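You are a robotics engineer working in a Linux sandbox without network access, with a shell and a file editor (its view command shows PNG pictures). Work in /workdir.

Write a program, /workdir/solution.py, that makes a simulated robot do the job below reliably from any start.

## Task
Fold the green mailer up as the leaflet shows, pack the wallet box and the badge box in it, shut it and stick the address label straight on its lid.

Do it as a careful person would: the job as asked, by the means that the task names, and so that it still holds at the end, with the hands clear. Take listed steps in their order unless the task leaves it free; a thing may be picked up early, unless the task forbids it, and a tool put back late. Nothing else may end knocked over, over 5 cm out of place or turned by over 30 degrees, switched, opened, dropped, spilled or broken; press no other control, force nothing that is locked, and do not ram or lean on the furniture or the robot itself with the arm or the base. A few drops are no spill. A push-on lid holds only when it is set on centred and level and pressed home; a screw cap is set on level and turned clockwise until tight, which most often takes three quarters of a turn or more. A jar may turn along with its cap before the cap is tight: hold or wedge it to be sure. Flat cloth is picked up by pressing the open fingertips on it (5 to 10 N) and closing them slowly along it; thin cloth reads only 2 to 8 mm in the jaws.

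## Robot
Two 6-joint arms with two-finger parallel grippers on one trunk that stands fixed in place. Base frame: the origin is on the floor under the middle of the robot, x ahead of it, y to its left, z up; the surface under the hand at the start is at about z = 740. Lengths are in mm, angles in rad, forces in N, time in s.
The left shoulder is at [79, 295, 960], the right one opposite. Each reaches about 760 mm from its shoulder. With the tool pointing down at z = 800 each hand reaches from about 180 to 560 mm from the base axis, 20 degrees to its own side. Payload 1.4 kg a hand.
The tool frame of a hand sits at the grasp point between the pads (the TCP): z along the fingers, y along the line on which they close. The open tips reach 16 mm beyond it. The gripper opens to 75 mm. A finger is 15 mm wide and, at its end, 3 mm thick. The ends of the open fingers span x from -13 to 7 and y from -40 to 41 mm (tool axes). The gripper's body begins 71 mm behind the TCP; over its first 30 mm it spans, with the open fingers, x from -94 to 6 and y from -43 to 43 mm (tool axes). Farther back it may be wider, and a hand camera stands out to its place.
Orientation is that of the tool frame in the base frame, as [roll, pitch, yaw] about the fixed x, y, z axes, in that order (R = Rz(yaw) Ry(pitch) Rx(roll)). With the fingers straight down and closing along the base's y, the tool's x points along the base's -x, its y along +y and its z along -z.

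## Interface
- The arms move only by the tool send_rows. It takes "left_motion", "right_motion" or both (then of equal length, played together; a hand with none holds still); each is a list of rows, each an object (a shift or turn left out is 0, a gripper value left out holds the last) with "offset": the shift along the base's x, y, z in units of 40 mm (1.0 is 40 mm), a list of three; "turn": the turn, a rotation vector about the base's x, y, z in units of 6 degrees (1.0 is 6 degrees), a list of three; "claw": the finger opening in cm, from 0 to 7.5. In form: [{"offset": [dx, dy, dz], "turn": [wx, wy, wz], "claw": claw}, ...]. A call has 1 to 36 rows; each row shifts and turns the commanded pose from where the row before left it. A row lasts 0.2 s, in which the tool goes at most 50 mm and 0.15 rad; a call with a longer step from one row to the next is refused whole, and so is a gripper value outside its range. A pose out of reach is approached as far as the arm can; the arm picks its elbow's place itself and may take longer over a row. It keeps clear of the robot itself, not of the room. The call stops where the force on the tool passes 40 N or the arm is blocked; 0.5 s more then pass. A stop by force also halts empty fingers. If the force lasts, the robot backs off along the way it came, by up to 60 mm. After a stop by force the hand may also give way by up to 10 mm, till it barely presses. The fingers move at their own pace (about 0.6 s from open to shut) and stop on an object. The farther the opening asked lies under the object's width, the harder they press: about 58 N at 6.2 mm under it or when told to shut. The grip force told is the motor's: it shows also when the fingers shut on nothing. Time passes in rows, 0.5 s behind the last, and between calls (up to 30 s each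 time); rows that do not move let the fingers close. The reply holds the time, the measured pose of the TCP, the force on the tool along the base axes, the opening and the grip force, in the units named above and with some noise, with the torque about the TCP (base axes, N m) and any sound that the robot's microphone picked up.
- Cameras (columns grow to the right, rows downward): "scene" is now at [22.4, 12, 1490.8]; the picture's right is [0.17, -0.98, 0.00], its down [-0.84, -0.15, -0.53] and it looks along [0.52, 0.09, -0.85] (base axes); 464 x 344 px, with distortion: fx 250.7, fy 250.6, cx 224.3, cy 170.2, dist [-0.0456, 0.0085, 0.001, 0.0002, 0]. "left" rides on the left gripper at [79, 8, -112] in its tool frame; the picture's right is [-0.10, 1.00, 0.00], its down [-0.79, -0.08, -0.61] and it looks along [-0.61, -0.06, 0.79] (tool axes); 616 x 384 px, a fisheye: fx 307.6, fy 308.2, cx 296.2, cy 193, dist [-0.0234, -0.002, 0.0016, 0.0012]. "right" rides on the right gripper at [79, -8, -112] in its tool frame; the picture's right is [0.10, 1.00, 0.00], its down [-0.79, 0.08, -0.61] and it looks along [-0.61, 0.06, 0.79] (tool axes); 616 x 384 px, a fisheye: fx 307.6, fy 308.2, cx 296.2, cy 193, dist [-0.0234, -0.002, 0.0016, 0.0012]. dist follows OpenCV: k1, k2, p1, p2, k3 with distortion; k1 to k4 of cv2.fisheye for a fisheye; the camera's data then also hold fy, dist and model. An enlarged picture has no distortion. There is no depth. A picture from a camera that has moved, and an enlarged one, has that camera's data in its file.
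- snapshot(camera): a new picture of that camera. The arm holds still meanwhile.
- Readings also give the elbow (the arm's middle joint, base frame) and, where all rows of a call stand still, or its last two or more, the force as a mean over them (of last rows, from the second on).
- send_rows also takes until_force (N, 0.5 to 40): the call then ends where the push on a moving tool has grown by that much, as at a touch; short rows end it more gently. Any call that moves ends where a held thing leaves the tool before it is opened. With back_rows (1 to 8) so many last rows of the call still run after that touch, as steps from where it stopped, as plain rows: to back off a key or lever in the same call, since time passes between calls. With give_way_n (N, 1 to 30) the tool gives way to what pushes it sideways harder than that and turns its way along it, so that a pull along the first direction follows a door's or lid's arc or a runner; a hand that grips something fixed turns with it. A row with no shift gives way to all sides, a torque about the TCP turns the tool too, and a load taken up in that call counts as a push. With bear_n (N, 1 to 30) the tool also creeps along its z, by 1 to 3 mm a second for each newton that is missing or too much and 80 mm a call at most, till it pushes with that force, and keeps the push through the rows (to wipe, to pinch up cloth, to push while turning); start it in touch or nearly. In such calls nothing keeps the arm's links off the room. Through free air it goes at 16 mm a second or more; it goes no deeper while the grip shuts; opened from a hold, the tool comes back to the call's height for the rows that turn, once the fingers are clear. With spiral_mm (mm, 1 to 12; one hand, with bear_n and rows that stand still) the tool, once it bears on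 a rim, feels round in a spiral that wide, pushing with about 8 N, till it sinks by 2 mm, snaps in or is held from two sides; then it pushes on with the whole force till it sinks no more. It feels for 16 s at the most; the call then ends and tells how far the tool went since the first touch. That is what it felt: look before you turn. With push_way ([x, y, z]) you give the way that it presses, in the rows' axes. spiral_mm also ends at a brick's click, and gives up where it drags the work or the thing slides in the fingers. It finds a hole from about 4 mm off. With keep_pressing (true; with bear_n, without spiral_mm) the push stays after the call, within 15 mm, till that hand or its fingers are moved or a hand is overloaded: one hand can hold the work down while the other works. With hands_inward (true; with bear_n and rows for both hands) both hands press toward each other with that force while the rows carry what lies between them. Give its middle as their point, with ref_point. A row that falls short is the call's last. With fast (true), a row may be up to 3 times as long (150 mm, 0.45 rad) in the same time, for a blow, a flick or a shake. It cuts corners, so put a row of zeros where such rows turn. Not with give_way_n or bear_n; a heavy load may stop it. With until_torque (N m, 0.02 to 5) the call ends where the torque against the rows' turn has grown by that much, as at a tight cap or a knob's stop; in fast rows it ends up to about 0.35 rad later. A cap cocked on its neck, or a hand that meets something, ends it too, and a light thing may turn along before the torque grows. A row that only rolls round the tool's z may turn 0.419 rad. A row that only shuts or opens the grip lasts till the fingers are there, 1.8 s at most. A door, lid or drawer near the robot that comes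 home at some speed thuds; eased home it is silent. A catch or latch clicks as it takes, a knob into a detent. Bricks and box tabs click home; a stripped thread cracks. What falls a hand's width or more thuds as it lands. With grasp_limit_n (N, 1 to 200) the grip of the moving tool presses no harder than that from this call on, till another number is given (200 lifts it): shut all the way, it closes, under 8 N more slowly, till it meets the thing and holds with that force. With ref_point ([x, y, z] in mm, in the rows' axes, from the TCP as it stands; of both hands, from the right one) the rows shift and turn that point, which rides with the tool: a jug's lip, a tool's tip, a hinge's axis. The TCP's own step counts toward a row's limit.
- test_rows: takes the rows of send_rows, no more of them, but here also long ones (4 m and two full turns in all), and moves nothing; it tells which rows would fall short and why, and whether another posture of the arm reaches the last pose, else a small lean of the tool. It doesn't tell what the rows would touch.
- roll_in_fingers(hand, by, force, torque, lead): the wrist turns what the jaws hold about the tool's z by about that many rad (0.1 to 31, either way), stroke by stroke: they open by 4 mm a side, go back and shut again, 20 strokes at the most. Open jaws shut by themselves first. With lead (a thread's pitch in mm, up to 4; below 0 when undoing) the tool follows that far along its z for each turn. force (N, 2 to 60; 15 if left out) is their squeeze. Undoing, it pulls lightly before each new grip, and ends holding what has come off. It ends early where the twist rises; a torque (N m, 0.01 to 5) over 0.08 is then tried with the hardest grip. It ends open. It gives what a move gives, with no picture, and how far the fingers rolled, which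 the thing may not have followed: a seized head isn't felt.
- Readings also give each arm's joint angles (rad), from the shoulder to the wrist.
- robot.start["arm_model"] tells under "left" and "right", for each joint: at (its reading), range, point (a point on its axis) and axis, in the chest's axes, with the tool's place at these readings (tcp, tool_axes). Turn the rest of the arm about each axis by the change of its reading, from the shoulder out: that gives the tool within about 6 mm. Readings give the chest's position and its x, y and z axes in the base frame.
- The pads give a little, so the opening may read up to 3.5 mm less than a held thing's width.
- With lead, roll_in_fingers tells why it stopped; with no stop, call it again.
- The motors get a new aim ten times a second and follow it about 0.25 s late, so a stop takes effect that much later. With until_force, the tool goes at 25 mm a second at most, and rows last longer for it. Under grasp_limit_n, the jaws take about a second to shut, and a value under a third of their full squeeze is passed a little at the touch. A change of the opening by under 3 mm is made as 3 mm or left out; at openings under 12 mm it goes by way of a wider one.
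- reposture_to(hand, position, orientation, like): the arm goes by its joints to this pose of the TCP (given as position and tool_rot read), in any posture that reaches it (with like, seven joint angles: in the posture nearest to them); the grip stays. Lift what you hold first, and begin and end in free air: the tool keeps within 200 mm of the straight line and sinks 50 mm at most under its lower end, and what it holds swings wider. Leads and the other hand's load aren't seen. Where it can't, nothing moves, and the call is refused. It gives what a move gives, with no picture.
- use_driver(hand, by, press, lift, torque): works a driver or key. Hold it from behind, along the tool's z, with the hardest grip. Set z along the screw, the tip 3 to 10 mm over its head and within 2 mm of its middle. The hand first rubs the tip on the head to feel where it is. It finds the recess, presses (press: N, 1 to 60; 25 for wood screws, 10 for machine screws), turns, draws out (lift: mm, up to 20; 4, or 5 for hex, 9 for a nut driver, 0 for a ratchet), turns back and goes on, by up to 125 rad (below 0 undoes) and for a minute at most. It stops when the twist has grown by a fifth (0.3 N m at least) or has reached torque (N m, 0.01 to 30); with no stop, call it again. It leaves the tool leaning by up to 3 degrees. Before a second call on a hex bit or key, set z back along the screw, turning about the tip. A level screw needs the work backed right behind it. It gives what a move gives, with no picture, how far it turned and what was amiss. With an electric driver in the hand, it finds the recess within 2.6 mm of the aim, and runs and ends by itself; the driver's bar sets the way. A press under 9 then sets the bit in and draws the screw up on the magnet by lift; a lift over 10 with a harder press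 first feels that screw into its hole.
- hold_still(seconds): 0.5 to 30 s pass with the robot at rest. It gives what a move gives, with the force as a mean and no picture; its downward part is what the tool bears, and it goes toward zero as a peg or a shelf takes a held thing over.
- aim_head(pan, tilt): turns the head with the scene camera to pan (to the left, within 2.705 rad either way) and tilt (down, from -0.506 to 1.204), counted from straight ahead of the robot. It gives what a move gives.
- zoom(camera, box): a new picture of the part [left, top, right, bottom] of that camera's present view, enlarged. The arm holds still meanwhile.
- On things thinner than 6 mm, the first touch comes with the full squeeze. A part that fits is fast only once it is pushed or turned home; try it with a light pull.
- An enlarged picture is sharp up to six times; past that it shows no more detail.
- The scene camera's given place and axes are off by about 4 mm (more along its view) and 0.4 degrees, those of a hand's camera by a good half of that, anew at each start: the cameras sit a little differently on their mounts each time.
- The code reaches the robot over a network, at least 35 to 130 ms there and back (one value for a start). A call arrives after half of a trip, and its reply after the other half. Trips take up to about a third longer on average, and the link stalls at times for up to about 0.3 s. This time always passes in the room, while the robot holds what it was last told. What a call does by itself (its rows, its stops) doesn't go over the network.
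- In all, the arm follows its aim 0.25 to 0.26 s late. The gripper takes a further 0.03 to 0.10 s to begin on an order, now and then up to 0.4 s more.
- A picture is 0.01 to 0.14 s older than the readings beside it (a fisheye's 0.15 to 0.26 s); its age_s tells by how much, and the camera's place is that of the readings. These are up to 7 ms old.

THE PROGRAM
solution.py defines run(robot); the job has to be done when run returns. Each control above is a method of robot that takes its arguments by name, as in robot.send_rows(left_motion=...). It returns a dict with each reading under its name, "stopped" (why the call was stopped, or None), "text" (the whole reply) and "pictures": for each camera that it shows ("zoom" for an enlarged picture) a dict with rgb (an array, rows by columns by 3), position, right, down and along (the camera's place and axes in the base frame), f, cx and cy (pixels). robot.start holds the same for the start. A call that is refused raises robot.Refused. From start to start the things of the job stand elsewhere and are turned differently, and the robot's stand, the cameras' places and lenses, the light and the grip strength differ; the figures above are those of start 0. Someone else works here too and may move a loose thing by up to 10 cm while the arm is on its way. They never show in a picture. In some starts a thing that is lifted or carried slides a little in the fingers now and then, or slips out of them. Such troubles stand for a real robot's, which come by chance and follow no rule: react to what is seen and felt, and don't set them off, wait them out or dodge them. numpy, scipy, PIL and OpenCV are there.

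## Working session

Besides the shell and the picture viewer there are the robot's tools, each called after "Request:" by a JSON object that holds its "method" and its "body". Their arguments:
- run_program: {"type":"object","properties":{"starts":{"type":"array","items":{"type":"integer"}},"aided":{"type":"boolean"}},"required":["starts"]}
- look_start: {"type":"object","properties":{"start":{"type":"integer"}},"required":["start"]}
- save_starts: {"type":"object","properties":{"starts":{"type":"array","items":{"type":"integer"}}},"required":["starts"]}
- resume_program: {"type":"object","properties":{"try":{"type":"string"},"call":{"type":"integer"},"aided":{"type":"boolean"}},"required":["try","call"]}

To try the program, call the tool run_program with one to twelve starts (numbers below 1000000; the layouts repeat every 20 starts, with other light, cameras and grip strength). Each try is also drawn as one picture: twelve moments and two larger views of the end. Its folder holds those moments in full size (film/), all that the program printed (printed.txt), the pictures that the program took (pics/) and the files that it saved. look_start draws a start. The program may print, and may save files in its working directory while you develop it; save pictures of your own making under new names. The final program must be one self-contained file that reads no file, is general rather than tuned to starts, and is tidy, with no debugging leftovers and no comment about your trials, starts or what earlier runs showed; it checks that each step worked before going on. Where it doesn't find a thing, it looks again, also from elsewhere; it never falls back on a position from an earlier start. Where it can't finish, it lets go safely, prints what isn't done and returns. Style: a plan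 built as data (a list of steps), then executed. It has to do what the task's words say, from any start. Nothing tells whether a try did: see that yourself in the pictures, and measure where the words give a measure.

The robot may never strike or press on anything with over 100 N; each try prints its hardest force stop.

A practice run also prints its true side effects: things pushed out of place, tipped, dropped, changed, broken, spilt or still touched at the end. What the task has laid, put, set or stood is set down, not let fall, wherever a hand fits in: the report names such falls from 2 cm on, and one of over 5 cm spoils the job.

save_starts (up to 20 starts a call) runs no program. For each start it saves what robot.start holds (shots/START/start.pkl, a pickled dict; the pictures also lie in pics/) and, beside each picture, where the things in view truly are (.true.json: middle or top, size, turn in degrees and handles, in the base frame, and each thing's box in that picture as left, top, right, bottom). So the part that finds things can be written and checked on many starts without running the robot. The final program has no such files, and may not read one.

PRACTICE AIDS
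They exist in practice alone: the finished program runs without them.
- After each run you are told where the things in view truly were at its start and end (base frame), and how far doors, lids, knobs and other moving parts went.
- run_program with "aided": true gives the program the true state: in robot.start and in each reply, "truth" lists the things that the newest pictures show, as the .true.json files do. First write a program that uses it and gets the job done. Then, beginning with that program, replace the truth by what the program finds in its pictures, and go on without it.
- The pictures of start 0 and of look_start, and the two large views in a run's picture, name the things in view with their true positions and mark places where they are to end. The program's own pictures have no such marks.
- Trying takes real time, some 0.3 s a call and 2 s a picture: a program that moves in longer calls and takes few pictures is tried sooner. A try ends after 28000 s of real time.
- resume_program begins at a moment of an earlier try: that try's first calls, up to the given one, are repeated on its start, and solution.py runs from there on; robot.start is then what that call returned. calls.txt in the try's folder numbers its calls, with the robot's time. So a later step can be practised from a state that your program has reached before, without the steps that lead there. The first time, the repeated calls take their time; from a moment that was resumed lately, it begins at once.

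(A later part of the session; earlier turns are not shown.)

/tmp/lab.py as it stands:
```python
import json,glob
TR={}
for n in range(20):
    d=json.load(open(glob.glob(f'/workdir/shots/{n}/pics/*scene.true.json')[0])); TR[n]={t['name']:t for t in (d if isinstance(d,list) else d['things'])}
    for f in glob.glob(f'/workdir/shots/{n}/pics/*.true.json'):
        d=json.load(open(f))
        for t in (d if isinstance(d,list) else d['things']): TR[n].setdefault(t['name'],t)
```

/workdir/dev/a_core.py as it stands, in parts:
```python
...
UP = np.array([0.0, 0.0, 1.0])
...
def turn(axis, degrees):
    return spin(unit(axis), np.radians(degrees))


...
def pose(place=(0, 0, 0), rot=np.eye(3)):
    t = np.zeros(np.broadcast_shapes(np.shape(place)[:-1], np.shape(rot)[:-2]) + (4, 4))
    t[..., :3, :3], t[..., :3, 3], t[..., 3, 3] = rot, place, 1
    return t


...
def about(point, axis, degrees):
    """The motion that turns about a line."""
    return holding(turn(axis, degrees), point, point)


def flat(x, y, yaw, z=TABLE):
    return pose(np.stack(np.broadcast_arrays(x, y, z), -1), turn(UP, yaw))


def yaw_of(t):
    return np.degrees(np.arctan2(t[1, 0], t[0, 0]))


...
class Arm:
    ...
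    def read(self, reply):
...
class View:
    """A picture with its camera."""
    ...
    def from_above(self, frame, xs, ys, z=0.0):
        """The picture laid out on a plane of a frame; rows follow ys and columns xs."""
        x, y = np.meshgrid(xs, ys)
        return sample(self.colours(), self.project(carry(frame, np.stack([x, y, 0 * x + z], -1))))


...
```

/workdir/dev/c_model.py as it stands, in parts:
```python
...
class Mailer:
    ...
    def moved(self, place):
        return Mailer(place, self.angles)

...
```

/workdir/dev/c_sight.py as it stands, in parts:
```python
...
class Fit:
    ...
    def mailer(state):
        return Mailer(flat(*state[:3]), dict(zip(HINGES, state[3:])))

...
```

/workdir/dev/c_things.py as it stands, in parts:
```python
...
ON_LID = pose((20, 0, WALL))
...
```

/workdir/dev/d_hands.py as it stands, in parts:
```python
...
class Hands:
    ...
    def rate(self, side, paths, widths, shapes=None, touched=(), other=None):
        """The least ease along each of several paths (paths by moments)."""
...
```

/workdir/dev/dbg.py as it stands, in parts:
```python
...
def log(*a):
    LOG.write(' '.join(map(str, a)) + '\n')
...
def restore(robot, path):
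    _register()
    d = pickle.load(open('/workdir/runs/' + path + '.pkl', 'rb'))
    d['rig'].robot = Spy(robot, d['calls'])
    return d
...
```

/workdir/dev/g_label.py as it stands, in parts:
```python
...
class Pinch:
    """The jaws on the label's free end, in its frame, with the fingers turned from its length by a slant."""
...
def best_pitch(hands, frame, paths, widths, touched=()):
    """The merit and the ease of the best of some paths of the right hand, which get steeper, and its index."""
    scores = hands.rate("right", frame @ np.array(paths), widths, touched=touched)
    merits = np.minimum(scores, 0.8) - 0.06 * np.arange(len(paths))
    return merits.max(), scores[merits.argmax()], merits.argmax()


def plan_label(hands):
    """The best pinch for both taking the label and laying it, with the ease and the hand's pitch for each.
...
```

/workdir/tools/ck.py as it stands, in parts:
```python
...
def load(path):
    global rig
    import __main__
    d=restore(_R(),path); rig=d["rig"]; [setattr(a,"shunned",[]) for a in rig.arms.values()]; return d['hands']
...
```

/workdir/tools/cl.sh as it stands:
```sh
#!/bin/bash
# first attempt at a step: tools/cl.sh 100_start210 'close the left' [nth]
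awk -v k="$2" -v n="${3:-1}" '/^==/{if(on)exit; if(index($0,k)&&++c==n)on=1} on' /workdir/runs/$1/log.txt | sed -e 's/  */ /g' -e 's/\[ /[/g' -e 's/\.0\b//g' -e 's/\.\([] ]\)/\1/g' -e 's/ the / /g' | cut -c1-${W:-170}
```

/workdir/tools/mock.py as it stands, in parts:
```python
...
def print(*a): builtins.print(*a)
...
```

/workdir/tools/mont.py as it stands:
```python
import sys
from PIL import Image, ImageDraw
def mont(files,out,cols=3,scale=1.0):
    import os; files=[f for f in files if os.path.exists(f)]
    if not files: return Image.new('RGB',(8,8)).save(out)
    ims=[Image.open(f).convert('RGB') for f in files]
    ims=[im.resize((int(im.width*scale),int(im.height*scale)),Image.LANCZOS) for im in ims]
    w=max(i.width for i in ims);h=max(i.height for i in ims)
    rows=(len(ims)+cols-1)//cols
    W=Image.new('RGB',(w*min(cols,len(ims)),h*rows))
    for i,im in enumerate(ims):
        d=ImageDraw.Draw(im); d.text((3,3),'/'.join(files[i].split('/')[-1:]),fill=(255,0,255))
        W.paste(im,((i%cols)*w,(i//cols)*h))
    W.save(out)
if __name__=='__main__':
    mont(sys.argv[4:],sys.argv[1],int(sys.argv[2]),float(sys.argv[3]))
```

```bash
cd /workdir; for s in 700 701 702 704 709 710 711 712; do echo "-- $s"; grep -hE '  AIM|  IN address' runs/113_start$s/log.txt | sed -e 's/  */ /g' | cut -c1-150; done; tools/cl.sh 113_start710 'lay the label' | cut -c1-150
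```

```text
-- 700
 AIM 606 left fit 0.017 share 0.71 seen [30.1 1.3 61. ] 1.0 true [25. -2.7 99. ] 6.0 32 0 M [361.0, 27.0, 741.0] -77.0 [368.5 29.9] -75.5
 AIM 610 left fit 0.02 share 0.86 seen [11.6 0.3 61. ] 5.4 true [10.7 -2.5 73. ] 6.0 24 0 M [361.0, 27.0, 741.0] -77.0 [368.2 29.7] -75.9
 AIM 612 left fit 0.023 share 0.86 seen [20.9 1.3 61. ] 0.3 true [19.2 -1.4 74. ] 1.0 23 0 M [361.0, 27.0, 741.0] -77.0 [368.2 29.9] -75.8
 IN address label [21.4 -4.9 60. ] -2.0 3 [797.0, 802.0]
 IN address label [21.9 -5. 60. ] -2.0 3 [797.0, 802.0]
-- 701
 AIM 575 left fit 0.032 share 0.53 seen [30.4 1.3 61. ] -2.9 true [ 23.3 -6.1 101. ] 8.0 41 0 M [376.0, 34.0, 741.0] -80.0 [375.8 32.7] -79.0
 AIM 579 left fit 0.034 share 0.86 seen [ 4.8 -1. 61. ] 7.6 true [ 3.8 -1.7 73. ] 8.0 23 0 M [376.0, 34.0, 741.0] -80.0 [376.2 33.3] -79.5
 AIM 584 left fit 0.031 share 0.85 seen [21. 2.4 61. ] 0.0 true [20.4 0.5 73. ] 0.0 23 0 M [376.0, 34.0, 741.0] -80.0 [375.7 33. ] -79.4
 IN address label [20.2 -0.5 61. ] -4.0 3 [798.0, 804.0]
 IN address label [20.2 -0.5 61. ] -5.0 3 [798.0, 804.0]
-- 702
 AIM 616 left fit 0.027 share 0.75 seen [ 23.4 -11.1 61. ] 15.6 true [ 22.4 -10.5 88. ] 6.0 35 0 M [447.0, 48.0, 741.0] -79.0 [445.3 53.2] -78.8
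 AIM 621 left fit 0.035 share 0.86 seen [12.4 11.3 61. ] 5.7 true [11.7 7.9 69. ] 7.0 5 0 M [447.0, 48.0, 741.0] -79.0 [445.8 54. ] -78.3
 AIM 626 left fit 0.027 share 0.82 seen [19.5 -2.7 61. ] 0.0 true [20.2 -6. 67. ] 1.0 6 0 M [447.0, 48.0, 741.0] -79.0 [445.1 53.6] -78.8
 IN address label [20. -7.6 61. ] 2.0 3 [798.0, 803.0]
 IN address label [19.1 -7.1 60. ] 2.0 3 [797.0, 802.0]
-- 704
 AIM 693 left fit 0.037 share 0.82 seen [ 21.7 -10.4 61. ] 17.2 true [19.9 -7. 91. ] 14.0 33 0 M [411.0, 116.0, 741.0] -76.0 [405.1 116. ] -77.0
 AIM 698 left fit 0.046 share 0.88 seen [12.1 5.7 61. ] 15.0 true [12.6 5.1 70. ] 15.0 15 0 M [411.0, 116.0, 741.0] -76.0 [405.9 116.3] -76.5
 AIM 703 left fit 0.045 share 0.9 seen [19.2 3.3 61. ] 0.0 true [18.9 1.5 72. ] 0.0 15 0 M [411.0, 116.0, 741.0] -76.0 [405.3 116.3] -76.9
 IN address label [19.9 1.2 60. ] -3.0 3 [798.0, 802.0]
 IN address label [19.6 0.4 60. ] -3.0 3 [798.0, 802.0]
 IN address label [19.6 0.4 60. ] -2.0 3 [798.0, 802.0]
-- 709
 AIM 652 left fit 0.032 share 0.46 seen [29.3 4.1 61. ] 4.8 true [ 24. -7. 100.] 13.0 41 0 M [375.0, 132.0, 741.0] -76.0 [369.4 134.6] -75.7
 AIM 657 left fit 0.037 share 0.84 seen [ 6.7 -2.6 61. ] 12.7 true [ 6.1 -4.6 72. ] 12.0 20 0 M [375.0, 132.0, 741.0] -76.0 [369.2 134.9] -76.1
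 AIM 662 left fit 0.035 share 0.84 seen [17.8 -2.5 61. ] 1.0 true [16.5 -4.1 73. ] 1.0 21 0 M [375.0, 132.0, 741.0] -76.0 [369.5 134.9] -75.9
 IN address label [19.9 -7. 60. ] -5.0 3 [799.0, 802.0]
 IN address label [20.5 -6.9 61. ] -5.0 1 [799.0, 802.0]
-- 710
 AIM 513 left fit 0.024 share 0.62 seen [ 32.1 -10. 61. ] 24.8 true [ 21.8 -10.5 101. ] 7.0 41 0 M [400.0, 8.0, 741.0] -94.0 [402.2 4. ] -93.6
 AIM 520 left fit 0.025 share 0.74 seen [12.2 0.4 61. ] 8.3 true [12.2 -2.2 73. ] 7.0 16 0 M [408.0, 15.0, 741.0] -94.0 [410.3 11.8] -94.4
 AIM 525 left fit 0.025 share 0.72 seen [20.9 1.6 61. ] 0.3 true [20.2 -1.6 72. ] -1.0 16 0 M [408.0, 15.0, 741.0] -94.0 [410.4 11.8] -94.4
 IN address label [22.3 -3.5 61. ] -7.0 3 [799.0, 802.0]
 IN address label [22.6 -3.3 61. ] -6.0 3 [799.0, 802.0]
-- 711
 AIM 554 left fit 0.033 share 0.87 seen [24.7 -3.3 61. ] 8.0 true [23.1 -0.4 94. ] 5.0 32 0 M [413.0, -4.0, 741.0] -84.0 [418.9 -4.4] -83.6
 AIM 559 left fit 0.035 share 0.9 seen [14.4 8.2 61. ] 5.1 true [13.8 6.6 71. ] 5.0 19 0 M [413.0, -4.0, 741.0] -84.0 [419.4 -4.1] -83.3
 AIM 564 left fit 0.035 share 0.91 seen [20.5 2.5 61. ] 0.0 true [20.1 -0.1 72. ] 0.0 19 0 M [413.0, -4.0, 741.0] -84.0 [419.1 -4.1] -83.6
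 IN address label [19.9 -2.4 60. ] -3.0 3 [798.0, 802.0]
 IN address label [19.5 -3.1 60. ] -3.0 3 [798.0, 802.0]
-- 712
 AIM 519 left fit 0.036 share 0.68 seen [28.4 -7.5 61. ] 11.8 true [24.8 -3.2 94. ] 3.0 33 0 M [434.0, 7.0, 741.0] -85.0 [428.7 10.2] -85.0
 AIM 524 left fit 0.037 share 0.8 seen [14.9 10.2 61. ] 3.2 true [14.8 8.7 71. ] 4.0 13 0 M [434.0, 7.0, 741.0] -85.0 [429. 10.3] -85.0
 AIM 529 left fit 0.035 share 0.78 seen [17.7 -0.8 61. ] 1.0 true [16.8 -3.5 70. ] 1.0 13 0 M [434.0, 7.0, 741.0] -85.0 [428.3 10.4] -85.5
 IN address label [18.7 -4.6 60. ] -4.0 3 [798.0, 803.0]
 IN address label [18.7 -4. 60. ] -4.0 3 [798.0, 803.0]
== 499 lay label on lid t1797 cpu261
 need take label to lid 0.88
 need hold label down 1.18
502 settl r 379,106,72 m0,1,4 f-1,2,0 w26 RBE=89 ROW=89
503 settl r 379,108,77 m0,0,0 f-1,1,0 w26 
504 take_ r 357,134,79 m-3,-1,-4 f0,1,0 w0 
505 take_ r 340,147,147 m1,0,-2 f-1,1,0 w0 FW=89
509 aim_l r 29,-31,116 m-2,2,3 f0,0,0 w0 LWT=93
510 settl r 29,-31,115 m-2,2,4 f-1,1,-1 w0 
511 settl r 26,-27,122 m1,-1,-3 f0,0,0 w0 
512 settl r 29,-30,118 m-2,1,1 f0,0,0 w0 
 AIM 513 left fit 0.024 share 0.62 seen [32.1 -10 61 ] 24.8 true [21.8 -10.5 101 ] 7 41 0 M [400, 8, 741] -94 [402.2 4 ] -93.6
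 ! 514 ['right hand out of reach, approached as far as arm can: row 7 (row 7: arm would meet other arm; short by 6 mm and 0 rad)']
 ! 515 ['right hand out of reach, approached as far as arm can: row 1 (row 1: arm would meet other arm; short by 11 mm and 0 rad)']
 ! 516 ['right hand out of reach, approached as far as arm can: row 1 (row 1: arm would meet other arm; short by 17 mm and 0 rad)']
516 aim_l r 18,-22,87 m-5,3,-15 f-1,1,-1 w0 
517 settl r 4,-11,69 m9,-8,3 f-2,2,-2 w0 LLW=94 M=[408,15,741]-94
518 settl r 15,-20,70 m-2,2,2 f0,0,0 w0 
519 settl r 15,-21,71 m-2,2,1 f-1,1,-1 w0 
 AIM 520 left fit 0.025 share 0.74 seen [12.2 0.4 61 ] 8.3 true [12.2 -2.2 73 ] 7 16 0 M [408, 15, 741] -94 [410.3 11.8] -94.4
521 aim_l r 30,-32,69 m-4,5,3 f0,0,0 w0 
522 settl r 30,-30,70 m-4,3,2 f-2,3,-3 w0 
523 settl r 24,-28,72 m2,1,0 f-2,2,-3 w0 
524 settl r 29,-28,70 m-4,1,2 f-1,1,-1 w0 
 AIM 525 left fit 0.025 share 0.72 seen [20.9 1.6 61 ] 0.3 true [20.2 -1.6 72 ] -1 16 0 M [408, 15, 741] -94 [410.4 11.8] -94.4
527 lay_l r 28,-27,69 m-3,0,-2 f-2,2,-2 w0 LWT=93
527 lay_l l 19,16,82 m1,1,1 f0,0,0 w31 
528 bear l 20,15,66 m0,2,-1 f1,0,-8 w30 LLW=94
529 lay_l r 42,-58,91 m-5,5,5 f0,0,0 w8 
SEEN [411 13] -94 [408, 15, 741] -94 fit 24,25,25,33,36
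 IN address label [22.3 -3.5 61 ] -7 3 [799, 802]
```

```bash
cd /workdir; cat tools/ck.py; cat tools/lab.py | head -30; for r in 112 113; do for d in runs/${r}_start*; do c=$(grep -m1 '^== .* lay the label' $d/log.txt | awk '{print $2}'); [ -n "$c" ] && echo -n "$(basename $d)/$c "; done; done
```

```text
# offline look at a checkpoint: python3 tools/ck.py RUN_startK/NNN 'code'
import sys
_a=sys.argv[1:]; sys.argv=[0,'']
exec(open('/workdir/tools/dry2.py').read())
class _R:
    start=st; calls=0; Refused=Exception
def load(path):
    global rig
    import __main__
    d=restore(_R(),path); rig=d["rig"]; [setattr(a,"shunned",[]) for a in rig.arms.values()]; return d['hands']
h=load(_a[0]); exec(_a[1])
# rematch the label's aim views with a bent outline
import sys
_b=sys.argv[1:]; sys.argv=[0,'']
exec(open('/workdir/tools/dry2.py').read())
import glob,pickle,re
class _R:
    start=st; calls=0; Refused=Exception
def bent(pinch,pitch,height,soft=1.0):
    outline=np.array([(x,y,0) for x in(-30,30) for y in np.linspace(-42.5,42.5,5)])
    u=(outline-pinch.point)@pinch.along; p=np.radians(pitch*soft); up=np.minimum(u,height/np.sin(p))
    return outline+np.outer(up*(np.cos(p)-1),pinch.along)+np.outer(height-up*np.sin(p),UP)
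for run in _b:
  for d in sorted(glob.glob(f'/workdir/runs/{run}_start*')):
    t=open(d+'/log.txt').read(); A=re.findall(r'  AIM (\d+) (\w+) .*?seen \[(.*?)\] (\S+) true \[(.*?)\] (\S+) (\d+) \d+ M .*?\] \S+ \[(.*?)\] (\S+)',t); I=re.findall(r'IN address label \[(.*?)\] (\S+)',t)
    if not A or not I: continue
    c=re.findall(r'== (\d+) lay the label',t)[-1]
    h=restore(_R(),d.split('runs/')[1]+f'/{int(c):03d}')['hands']; 
    a=A[0]; h.mailer=h.mailer.moved(flat(*map(float,a[7].split()),float(a[8])))
    sc,pinch,pick,lay=plan_label(h); out=[]
    for a in A[-2:]:
        D=pickle.load(open(f'{d}/{int(a[0]):03d}aim.view','rb')); v=View.__new__(View); v.__dict__.update(D)
        P=flat(*map(float,a[7].split()),float(a[8])); votes=Tints(v).votes('white'); r=[]
        for soft in (1,.7):
            seen,share=match(v,votes,bent(pinch,lay,11,soft),P@ON_LID); r.append(f'{wrap(yaw_of(seen)-yaw_of(P),180):.1f} s{share:.2f} {carry(inv(P),seen[:3,3])[:2].round()}')
        out.append(f'old {a[3]} new {r} true {a[5]} t{a[6]}')
    e=carry(inv(P@ON_LID),v.pose[:3,3]).round()
    print(d[-3:],a[1],e,'slant',pinch.slant,'pitch',lay,'FINAL',I[-1][1],I[-1][0],'\n    ',out[-1],flush=True)
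112_start602/592 112_start605/600 112_start606/528 112_start607/524 112_start608/527 112_start611/500 113_start700/596 113_start701/564 113_start702/587 113_start704/679 113_start709/640 113_start710/499 113_start711/543 113_start712/505 
```

```bash
cd /workdir; cat > tools/lab2.py <<'EOF'
import sys
_b=sys.argv[1:]; sys.argv=[0,'']
exec(open('/workdir/tools/dry2.py').read())
import glob,pickle,re
class _R:
    start=st; calls=0; Refused=Exception
for run in _b:
  for d in sorted(glob.glob(f'/workdir/runs/{run}_start*')):
    t=open(d+'/log.txt').read(); A=re.findall(r'  AIM (\d+) (\w+) .*?seen \[(.*?)\] (\S+) true \[(.*?)\] (\S+) (\d+) \d+ M .*?\] \S+ \[(.*?)\] (\S+)',t); I=re.findall(r'IN address label \[(.*?)\] (\S+)',t)
    if not A or not I: continue
    c=re.findall(r'== (\d+) lay the label',t)[-1]
    h=restore(_R(),d.split('runs/')[1]+f'/{int(c):03d}')['hands']; 
    a=A[0]; h.mailer=h.mailer.moved(flat(*map(float,a[7].split()),float(a[8])))
    sc,pinch,pick,lay=plan_label(h); a=A[-1]
    print(d[-3:],'slant',pinch.slant,'pitch',lay,'aimtrue',a[5],'t',a[6],a[4].split(),'FINAL',I[-1][1],I[-1][0].split(),'d',float(I[-1][1])-float(a[5]),'model',round(-lay**2*np.sin(np.radians(2*pinch.slant))/2/57.3,1),flush=True)
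EOF
time python3 tools/lab2.py 113; sed -n 1,215p dev/d_hands.py | grep -n "def " ; grep -n "def watch" -A28 dev/d_look.py
```

```text
700 slant 60 pitch 28 aimtrue 1.0 t 23 ['19.2', '-1.4', '74.'] FINAL -2.0 ['21.9', '-5.', '60.'] d -3.0 model -5.9
701 slant 45 pitch 36 aimtrue 0.0 t 23 ['20.4', '0.5', '73.'] FINAL -5.0 ['20.2', '-0.5', '61.'] d -5.0 model -11.3
702 slant 15 pitch 28 aimtrue 1.0 t 6 ['20.2', '-6.', '67.'] FINAL 2.0 ['19.1', '-7.1', '60.'] d 1.0 model -3.4
704 slant 45 pitch 28 aimtrue 0.0 t 15 ['18.9', '1.5', '72.'] FINAL -2.0 ['19.6', '0.4', '60.'] d -2.0 model -6.8
709 slant 45 pitch 36 aimtrue 1.0 t 21 ['16.5', '-4.1', '73.'] FINAL -5.0 ['20.5', '-6.9', '61.'] d -6.0 model -11.3
710 slant 30 pitch 36 aimtrue -1.0 t 16 ['20.2', '-1.6', '72.'] FINAL -6.0 ['22.6', '-3.3', '61.'] d -5.0 model -9.8
711 slant 0 pitch 36 aimtrue 0.0 t 19 ['20.1', '-0.1', '72.'] FINAL -3.0 ['19.5', '-3.1', '60.'] d -3.0 model -0.0
712 slant 30 pitch 28 aimtrue 1.0 t 13 ['16.8', '-3.5', '70.'] FINAL -4.0 ['18.7', '-4.', '60.'] d -5.0 model -5.9
22:    def __init__(self, rig, mailer=None):
27:    def need(self, room, what):
32:    def solids(self, mailer=None):
38:    def filled(self, side):
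42:    def home(self, side):
45:    def travel(self, side, goal, claw=0.0):
58:        def toll(first, second, count):
92:    def draw_back(self, *sides):
97:    def clear(self, upset=False):
113:    def rate(self, side, paths, widths, shapes=None, touched=(), other=None):
123:    def lay_out(self, side, stages, other=None):
136:    def find_hold(self, side, spots, shapes, other, width=0):
157:    def press(self, side, hold, force=24.0):
162:    def bear(self, side, tool, force):
167:    def let_go(self, side, height=25):
175:    def __init__(self, rig):
178:    def move(self, paths, *_, **__):
185:    def wait(self, *_):
188:    def look(self, *_):
197:    def __init__(self, hands, place):
202:    def travel(self, side, goal, claw=0.0):
205:    def room_for(self, act, *args):
213:def hand_on(rots, place):
42:def watch(hands, points, right):
43-    """A view from the head or the left hand that shows some points from above, past the right hand in some pose."""
44-    arm, middle, scene = hands.arms["left"], points.mean(0), hands.rig.scene
45-    places, radii = cover(hands.arms["right"], right, 0)
46-
47-    def merit(eye):
48-        clear = cdist(np.linspace(eye, points, 40).reshape(-1, 3), places) > radii
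49-        return clear.reshape(40, len(points), -1).all((0, 2)).mean() + 0.5 * unit(eye - middle)[2]
50-
51-    tools = [lookout(hands, "left", middle, bearing(arm, middle) + swing, steep, distance, 75)
52-             for swing, distance, steep in product((0, -40, 40, -80), (250, 330), (85, 65))]
53-    merits = [-1 if tool is None else merit(carry(tool, arm.mount[:3, 3])) - 0.004 * i for i, tool in enumerate(tools)]
54-    if max(merits) < merit(scene.pose[:3, 3]) - 0.03:
55-        return scene
56-    tool = tools[np.argmax(merits)]
57-    hands.travel("left", tool, 75)
58-    return hands.rig.look("left")
59-
60-
61-def views(hands):
62-    """Pictures of the table: from the head, turned this way and that, and then from each hand."""
63-    for pan in (0, 0.3, -0.3):
64-        hands.rig.aim_head(pan)
65-        yield without_arms(hands, hands.rig.look("scene"))
66-    for side, arm in hands.arms.items():
67-        target = np.array([430, 230 * arm.sign, TABLE])
68-        tool = lookout(hands, side, target, bearing(arm, target), 70, 380)
69-        if tool is not None:
70-            hands.travel(side, tool)
real	0m4.325s
user	0m4.395s
sys	0m0.040s
```

```bash
cd /workdir; python3 tools/mont.py /tmp/m.png 3 0.8 runs/113_start710/525aim.png runs/113_start711/564aim.png runs/113_start709/662aim.png runs/113_start701/584aim.png runs/113_start702/626aim.png runs/113_start712/529aim.png; ls runs/113_start711/film runs/113_start711/*.png | tail -22 | tr '\n' ' '
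```

```text
runs/113_start711/559aim.png runs/113_start711/564aim.png runs/113_start711/574SEEN.png runs/113_start711/591SEEN.png runs/113_start711/610SEEN.png runs/113_start711/615LID.png runs/113_start711/film.png runs/113_start711/scene.png  runs/113_start711/film: 00_0s.png 01_50s.png 02_79s.png 03_155s.png 04_280s.png 05_483s.png 06_693s.png 07_862s.png 08_1074s.png 09_1475s.png 10_1817s.png 11_2098s.png 
```

View /tmp/m.png

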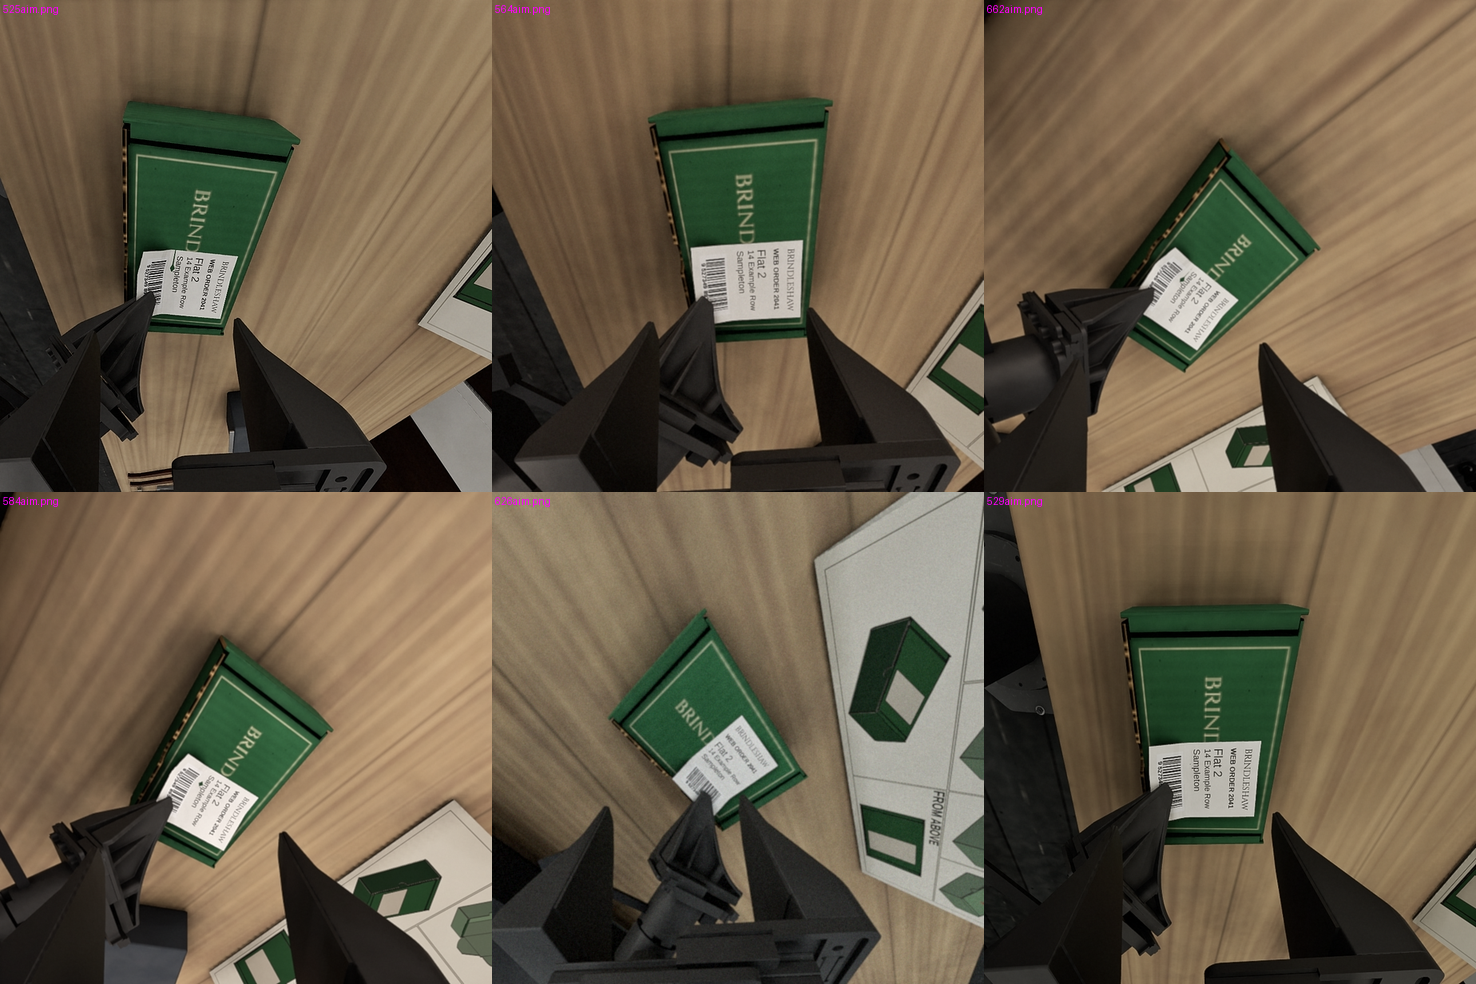

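```bash
cd /workdir; cat > tools/lab3.py <<'EOF'
import sys
_b=sys.argv[1:]; sys.argv=[0,'']
exec(open('/workdir/tools/dry2.py').read())
import glob,pickle,re
ims=[]
for run in _b:
  for d in sorted(glob.glob(f'/workdir/runs/{run}_start*')):
    t=open(d+'/log.txt').read(); A=re.findall(r'  AIM (\d+) (\w+) .*?seen \[(.*?)\] (\S+) true \[(.*?)\] (\S+) (\d+) \d+ M .*?\] \S+ \[(.*?)\] (\S+)',t); I=re.findall(r'IN address label \[(.*?)\] (\S+)',t)
    if not A or not I: continue
    a=A[-1]
    D=pickle.load(open(f'{d}/{int(a[0]):03d}aim.view','rb')); v=View.__new__(View); v.__dict__.update(D); v.hidden[:]=0
    P=flat(*map(float,a[7].split()),float(a[8])); xs=np.arange(-25,70,.28); ys=np.arange(60,-60,-.28)
    im=np.nan_to_num(v.from_above(P,xs,ys,61)).astype(np.uint8)[:,:,::-1].copy()
    px=lambda x,y:(int((x+25)/.28),int((60-y)/.28))
    cv2.rectangle(im,px(-10,42.5),px(50,-42.5),(0,0,255),1); cv2.putText(im,f'{d[-3:]} {a[3]} -> {I[-1][1]}',(5,15),0,.5,(0,255,255))
    ims.append(im)
while len(ims)%4: ims.append(0*ims[0])
cv2.imwrite('/tmp/m.png',np.vstack([np.hstack(ims[i:i+4]) for i in range(0,len(ims),4)]))
EOF
python3 tools/lab3.py 113; grep -n "def match" -B22 -A26 dev/c_things.py
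```

```text
26-    for place, depth, radius in zip(at.tolist(), depths, radii):
27-        if depth > radius:
28-            cv2.circle(view.hidden, place, int(view.focal[0] * radius / depth + 1), 1, -1)
29-
30-
31-def spot(layers, yaws, z=TABLE):
32-    """Slide and turn outlines over laid-out votes. Gives the best pose and its score, which is 1 at most."""
33-    half = int(max(np.linalg.norm(outline, axis=1).max() for _, outline in layers) / CELL) + 5
34-    best = (-1.0, None)
35-    for yaw in yaws:
36-        total = 0
37-        for votes, outline in layers:
38-            shape = np.zeros((2 * half + 1,) * 2, np.uint8)
39-            cv2.fillPoly(shape, [np.round(outline @ flat(0, 0, yaw)[:2, :2].T / CELL + half).astype(np.int32)], 1)
40-            stamp = shape - 0.7 * (cv2.dilate(shape, np.ones((7, 7))) - shape)
41-            total = total + cv2.matchTemplate(votes, stamp.astype(np.float32), cv2.TM_CCORR) / (shape + stamp * (stamp < 0) * -1).sum()
42-        _, score, _, (col, row) = cv2.minMaxLoc(total / len(layers))
43-        if score > best[0]:
44-            best = (score, flat(XS[col + half], YS[row + half], yaw, z))
45-    return best[::-1]
46-
47-
48:def match(view, votes, corners, guess):
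49-    """Slide and turn a convex thing till it covers the most votes. Gives its pose and the mean vote on it."""
50-    def covered(place):
51-        shape = np.zeros(votes.shape, np.uint8)
52-        at = view.project(carry(place, corners)).clip(-2000, 2000)
53-        cv2.fillConvexPoly(shape, cv2.convexHull(np.round(at * 16).astype(np.int32)), 255, cv2.LINE_AA, 4)
54-        return (votes * shape).sum(), shape.sum() + 1
55-
56-    moves = np.array([(x, y, 0, 0, 0, yaw / 45) for x in (0, -1, 1) for y in (0, -1, 1) for yaw in (0, -1, 1)])
57-    for step in (8, 8, 4, 4, 2, 2, 1, 1, 0.5, 0.5, 0.25):
58-        guess = max((nudged(guess, move * step) for move in moves), key=lambda place: covered(place)[0])
59-    return guess, np.divide(*covered(guess))
60-
61-
62-def table_edges(view):
63-    """The x of the table's near edge and the y of its left one."""
64-    tints = Tints(view)
65-    top = laid_out(view, (tints.wood + tints.green + tints.yellow - 0.5) * tints.known)
66-    near = XS[top[np.abs(YS - 100) < 350][:, XS < 450].sum(0)[::-1].cumsum()[::-1].argmax()]
67-    return near, YS[YS > 0][top[YS > 0][:, np.abs(XS - near - 200) < 180].sum(1).cumsum().argmax()]
68-
69-
70-def spot_leaflet(view, blank):
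71-    """The pose of the white leaflet that stands behind the flat blank, 60 mm behind its foot."""
72-    tints, within = Tints(view), (np.abs(XS - blank[0, 3] - 470) < 220) * (np.abs(YS - 50) < 550)[:, None]
73-    paper = np.minimum(4 * tints.white + tints.green, 1)
74-    votes = laid_out(view, (paper - 3 * (1 - paper) * tints.wood) * tints.known) * within
```

View /tmp/m.png

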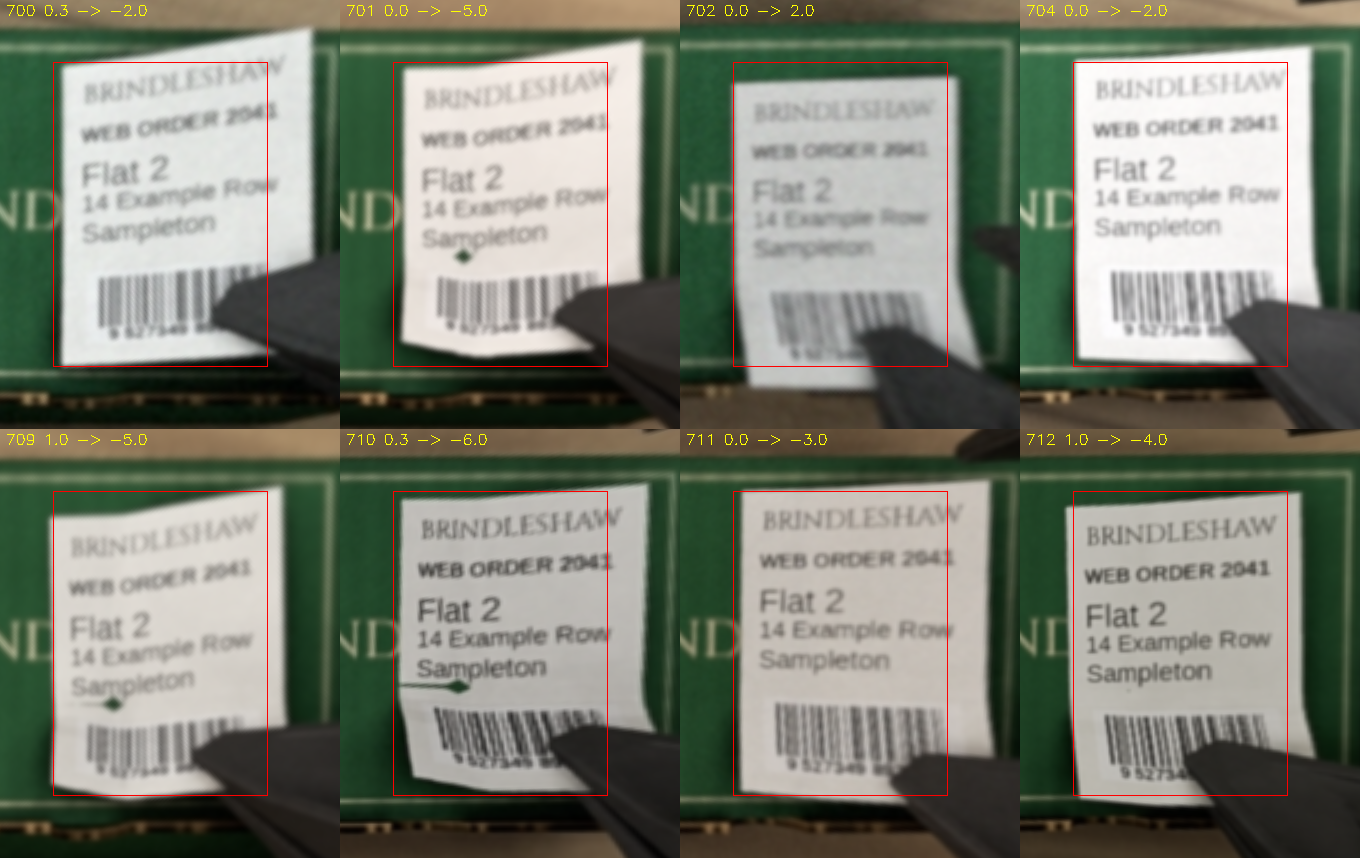

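```bash
cd /workdir; sed -n 108,168p dev/d_hands.py; cat > tools/lab4.py <<'EOF'
import sys
_b=sys.argv[1:]; sys.argv=[0,'']
exec(open('/workdir/tools/dry2.py').read())
import glob,pickle,re
class _R:
    start=st; calls=0; Refused=Exception
def tool(p,pitch,share,height=0,back=0):
    tipped=about(p.point,np.cross(UP,turn(UP,p.slant*share)@(0,1,0)),pitch)
    return pose(height*UP-back*p.along)@tipped@p.grip
for run in _b:
  for d in sorted(glob.glob(f'/workdir/runs/{run}_start*')):
    t=open(d+'/log.txt').read(); A=re.findall(r'  AIM (\d+) (\w+) .*?seen \[(.*?)\] (\S+) true \[(.*?)\] (\S+) (\d+) \d+ M .*?\] \S+ \[(.*?)\] (\S+)',t); I=re.findall(r'IN address label \[(.*?)\] (\S+)',t)
    if not A or not I: continue
    c=re.findall(r'== (\d+) lay the label',t)[-1]
    h=restore(_R(),d.split('runs/')[1]+f'/{int(c):03d}')['hands']; 
    a=A[0]; h.mailer=h.mailer.moved(flat(*map(float,a[7].split()),float(a[8])))
    print(d[-3:],'label',h.label[:2,3],round(yaw_of(h.label)),'M',a[7],a[8])
    for face in (1,-1):
      for slant in range(-30,76,15):
        p=Pinch(slant,face); paths,widths=zip(*map(p.picking,(20,30,40,50)))
        pk=best_pitch(h,h.label,paths,np.max(widths,0),("feeder","label"))[1]
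        if pk<.3: continue
        o=[]
        for share in (0,.4,1):
            P=[[tool(p,pi,share,*s) for s in ((80,0),(11,0),(6,0),(9,24),(35,28))] for pi in (20,28,36,44)]
            o.append(' '.join(f'{x:4.1f}' for x in h.rate('right',h.mailer.place@ON_LID@np.array(P),0,touched=("lid","flap","front wall"))))
        if max(float(x) for s in o for x in s.split())>0.2: print(f'   f{face} s{slant} pick {pk:.1f}',' | '.join(o))
EOF
time python3 tools/lab4.py 113
```

```text
                upset = True
        for side in SIDES:
            if self.arms[side].adrift:
                self.rig.anchor(side)

    def rate(self, side, paths, widths, shapes=None, touched=(), other=None):
        """The least ease along each of several paths (paths by moments)."""
        q, room = self.arms[side].solve(paths)
        scores = np.minimum(np.minimum(room.min(1) / 0.2, (1.2 - np.abs(np.diff(q, axis=1)).max((1, 2))) / 0.3), AMPLE)
        for i, width in enumerate(np.broadcast_to(widths, paths.shape[1])):
            left = scores > -0.3
            scores[left] = np.minimum(scores[left], ease(
                self.arms[side], paths[left, i], width, self.solids(shapes and shapes[i]), touched, True, other))
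        return scores

    def lay_out(self, side, stages, other=None):
        """Poses in which the shut fingertips go through the stages, and the least ease among them."""
        tools, scores = [], []
        for stage in stages:
            reach = np.abs(stage.way @ ROTATIONS[:, :, :2]) @ (5.5, 2.5)
            tools.append(holding(ROTATIONS, TIP, stage.tip - reach[:, None] * stage.way))
            fits = np.minimum(stage.fit(ROTATIONS), AMPLE) if stage.fit else np.full(len(ROTATIONS), AMPLE)
            fits[fits > -0.5] = np.minimum(fits[fits > -0.5], ease(
                self.arms[side], tools[-1][fits > -0.5], 0, self.solids(stage.mailer), stage.touched, True, other))
            scores.append(fits)
        chain, least = thread(np.array(scores), ROTATIONS)
        return np.array(tools)[np.arange(len(chain)), chain], least

    def find_hold(self, side, spots, shapes, other, width=0):
        """The best pose in which to press on one of some spots of the blank, and its ease.

        With a width, the two fingertips press side by side, so that the blank can't turn about them."""
        rots = ROTATIONS[ROTATIONS[:, 2, 2] < -0.45]
        if width:
            rots = np.concatenate([self.mailer.place[:3, :3] @ turn(UP, yaw) @ turn((0, 1, 0), np.arange(-50, 51, 10))
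                                   @ pointing() for yaw in (0, -20, 20, 180, 160, 200)])
        arm, options = self.arms[side], []
        for x, y in spots:
            tools = hand_on(rots, self.mailer.at("base", x, y, self.floor))
            scores = ease(arm, raised(tools, 25), width, self.solids(), tips=True, other=other)
            for solids, others in [([], other)] + [(self.solids(shape), None) for shape in shapes]:
                left = scores > -0.3
                scores[left] = np.minimum(scores[left], ease(arm, tools[left], width, solids, ("base",), True, others))
            merits = np.minimum(scores, 1.3) - 0.4 * rots[:, 2, 2] - 0.04 * len(options)
            options.append((merits.max(), Mark(tools[merits.argmax()], width), scores[merits.argmax()]))
            if merits.max() > 1.55:
                break
        return max(options, key=lambda option: option[0])[1:]

    def press(self, side, hold, force=24.0):
        """Set the fingertips down and bear on them."""
        self.travel(side, raised(hold.tool, 25), hold.claw)
        self.bear(side, hold.tool, force)

    def bear(self, side, tool, force):
        force = min(force, strongest(self.arms[side], tool))
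        self.rig.move({side: [raised(tool, 6), Mark(tool, force=-2 * UP, rows=4),
                              Mark(tool, force=-force * UP, rows=5)]}, step=8)

    def let_go(self, side, height=25):
        arm = self.arms[side]
700 label [ 443.5 -245. ] -88 M 368.5  29.9 -75.5
   f1 s-30 pick 1.0 -0.5 -1.1 -0.7 -0.2 | -0.4 -1.0 -0.5  0.2 | -0.4 -0.9 -0.3  0.7
   f1 s15 pick 1.0 -2.0 -0.6 -0.7  0.4 | -2.0 -0.6 -0.7  0.3 | -2.0 -0.6 -0.9  0.1
   f1 s30 pick 0.4 -1.1 -1.0  0.1  1.0 | -0.8 -0.7  0.1  1.1 | -0.6 -0.8 -0.2  0.6
   f-1 s15 pick 1.5 -1.2 -0.6  0.1  0.7 | -1.0 -0.5  0.3  0.8 | -0.8 -0.3  0.1  0.6
   f-1 s30 pick 1.1 -1.6 -0.5  0.2  0.5 | -1.1 -0.3  0.7  1.2 | -0.8 -0.1  0.3  0.7
   f-1 s45 pick 1.5 -1.0 -0.5 -0.4 -0.3 | -0.2  0.2  0.4  0.7 |  0.4  0.7  0.9  1.2
   f-1 s60 pick 1.5 -0.5 -0.6 -0.7 -0.7 | -0.3 -0.2  0.0  0.2 |  0.5  1.1  1.5  1.5
   f-1 s75 pick 1.5 -0.6 -0.6 -0.6 -0.6 | -0.6 -0.5 -0.4 -0.3 |  0.5  1.1  1.5  1.5
701 label [ 452.2 -254. ] -61 M 375.8  32.7 -79.0
   f1 s-30 pick 1.5 -0.9 -0.6 -0.3  0.3 | -0.8 -0.5  0.0  0.7 | -0.8 -0.4  0.2  0.9
   f1 s-15 pick 1.1 -0.8 -0.4 -0.9 -0.1 | -0.7 -0.3 -0.7  0.2 | -0.7 -1.3 -0.6  0.4
   f-1 s15 pick 1.5 -0.8 -0.6  0.1  0.3 | -0.6 -0.4  0.4  0.6 | -0.5 -0.4  0.3  0.8
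   f-1 s30 pick 1.5 -1.6 -0.7  0.1  0.5 | -1.1 -0.4  0.7  1.2 | -0.7 -0.2  0.4  0.8
   f-1 s45 pick 1.5 -1.2 -0.5 -0.4 -0.3 | -0.4  0.2  0.4  0.7 |  0.2  0.7  0.9  1.3
   f-1 s60 pick 1.2 -0.5 -0.6 -0.7 -0.7 | -0.3 -0.2  0.0  0.2 |  0.5  1.1  1.5  1.5
702 label [ 247.8 -497.5] -50 M 445.3  53.2 -78.8
   f-1 s0 pick 1.4 -0.2  0.4  0.1 -0.1 | -0.2  0.4  0.1 -0.1 | -0.2  0.4  0.1 -0.1
   f-1 s15 pick 1.0  0.4  0.7  0.9  0.7 |  0.5  0.9  1.2  1.0 |  0.5  1.1  1.5  1.5
704 label [ 361.5 -331. ] -119 M 405.1 116.  -77.0
   f1 s-30 pick 1.2 -0.9 -1.5 -1.5 -1.5 |  0.0 -0.1 -1.5 -1.5 |  0.1  0.6  0.8  0.3
   f1 s-15 pick 0.7 -0.7 -0.3  0.3  1.0 | -0.6 -0.2  0.4  1.2 | -0.5 -0.1  0.5  1.4
   f1 s0 pick 0.7 -0.8 -0.3  0.3  1.2 | -0.8 -0.3  0.3  1.2 | -0.8 -0.3  0.3  1.2
   f-1 s45 pick 0.6 -0.6 -0.5 -0.4 -0.3 | -0.1  0.2  0.4  0.7 |  0.5  1.1  1.5  1.5
   f-1 s60 pick 0.4 -0.5 -0.6 -0.7 -0.7 | -0.3 -0.2  0.0  0.2 |  0.5  1.1  1.5  1.5
   f-1 s75 pick 0.4 -0.6 -0.6 -0.6 -0.6 | -0.6 -0.5 -0.4 -0.3 |  0.5  1.1  1.5  1.5
709 label [ 445. -305.] -52 M 369.4 134.6 -75.7
   f-1 s15 pick 1.5 -0.7 -0.8  0.1 -0.2 | -0.7 -0.6  0.3  0.1 | -0.7 -0.4  0.1  0.5
   f-1 s30 pick 1.3 -0.3 -0.0  0.2  0.4 | -0.3  0.1  0.7  1.1 | -0.3 -0.1  0.3  0.7
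   f-1 s45 pick 1.0 -0.6 -0.5 -0.4 -0.3 | -0.1  0.2  0.4  0.7 |  0.5  0.7  0.9  1.2
710 label [ 540.5 -343.2] -79 M 402.2   4.  -93.6
   f1 s-30 pick 1.0 -1.0 -0.3  0.0 -0.0 | -0.5  0.3  0.6  0.6 | -0.0  0.7  1.1  1.5
   f1 s-15 pick 1.5 -0.1  0.3  1.0  1.5 | -0.1  0.4  1.0  1.5 | -0.1  0.5  1.1  1.5
   f1 s0 pick 1.4 -0.4 -0.4  0.2  1.2 | -0.4 -0.4  0.2  1.2 | -0.4 -0.4  0.2  1.2
   f1 s15 pick 0.6 -1.4 -0.7 -0.0  1.0 | -1.3 -0.7 -0.0  1.0 | -1.4 -0.7 -0.1  0.8
   f-1 s30 pick 1.5 -1.7 -0.4 -0.5  0.0 | -1.2 -1.0  0.2  0.6 | -0.8 -0.5  0.9  1.5
   f-1 s45 pick 1.5 -2.2 -1.1 -0.4 -0.3 | -1.3  0.0  0.4  0.7 | -0.6  0.4  1.2  1.5
   f-1 s60 pick 0.9 -1.8 -1.0 -0.7 -0.7 | -0.4 -0.2  0.0  0.2 |  0.5  1.1  1.5  1.5
711 label [ 557.5 -382.2] -122 M 418.9  -4.4 -83.6
   f1 s-30 pick 1.5  0.1  0.1  0.1  0.3 |  0.1  0.3  0.6  1.2 |  0.3  0.8  1.3  1.5
   f1 s-15 pick 1.5 -0.3  0.5  1.1  1.5 | -0.2  0.5  1.2  1.5 | -0.1  0.6  1.3  1.5
   f1 s0 pick 1.5 -0.6  0.1  0.8  1.5 | -0.6  0.1  0.8  1.5 | -0.6  0.1  0.8  1.5
   f1 s15 pick 1.0 -0.9 -0.5  0.9  1.5 | -0.9 -0.4  0.9  1.5 | -1.0 -0.5  0.8  1.5
   f1 s30 pick 1.5 -0.8 -0.8  0.5  1.5 | -0.4 -0.6  0.8  1.5 | -0.8 -0.6  0.8  1.5
   f1 s45 pick 0.8 -1.6 -0.5  0.5  1.2 | -0.9 -0.1  1.1  1.5 | -0.7 -0.1  1.1  1.5
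   f-1 s15 pick 1.5 -0.8 -0.5  0.7  0.6 | -0.6 -0.4  0.9  0.9 | -0.4 -0.2  1.2  1.3
   f-1 s30 pick 0.9 -1.3 -0.0  0.2  0.5 | -0.8  0.5  0.8  1.2 | -0.5  0.7  1.3  1.5
   f-1 s45 pick 1.5 -0.8 -0.5 -0.4 -0.3 | -0.1  0.2  0.4  0.7 |  0.5  1.1  1.5  1.5
   f-1 s60 pick 1.5 -0.5 -0.6 -0.7 -0.7 | -0.3 -0.2  0.0  0.2 |  0.5  1.1  1.5  1.5
   f-1 s75 pick 1.5 -0.6 -0.6 -0.6 -0.6 | -0.6 -0.5 -0.4 -0.3 |  0.5  1.1  1.5  1.5
712 label [ 625.  -303.2] -73 M 428.7  10.2 -85.0
   f1 s-30 pick 1.5  0.1  0.1  0.1  0.3 |  0.1  0.3  0.6  1.2 |  0.3  0.8  1.3  1.5
   f1 s-15 pick 1.5  0.2  0.9  1.5  1.5 |  0.2  1.0  1.5  1.5 |  0.3  1.1  1.5  1.5
   f1 s0 pick 1.5 -0.9  0.3  1.2  1.5 | -0.9  0.3  1.2  1.5 | -0.9  0.3  1.2  1.5
   f1 s15 pick 0.7 -0.6 -0.2  1.1  1.5 | -0.5 -0.2  1.2  1.5 | -0.6 -0.2  1.1  1.5
   f-1 s15 pick 1.5 -0.8 -0.2  0.6  0.4 | -0.8 -0.0  0.8  0.6 | -0.8  0.1  1.2  1.1
   f-1 s30 pick 1.5 -0.9 -0.0  0.2  0.5 | -0.5  0.5  0.8  1.2 | -0.2  0.9  1.5  1.5
   f-1 s45 pick 0.9 -0.7 -0.5 -0.4 -0.3 | -0.1  0.2  0.4  0.7 |  0.5  1.1  1.5  1.5
real	0m4.472s
user	0m4.636s
sys	0m0.040s
```

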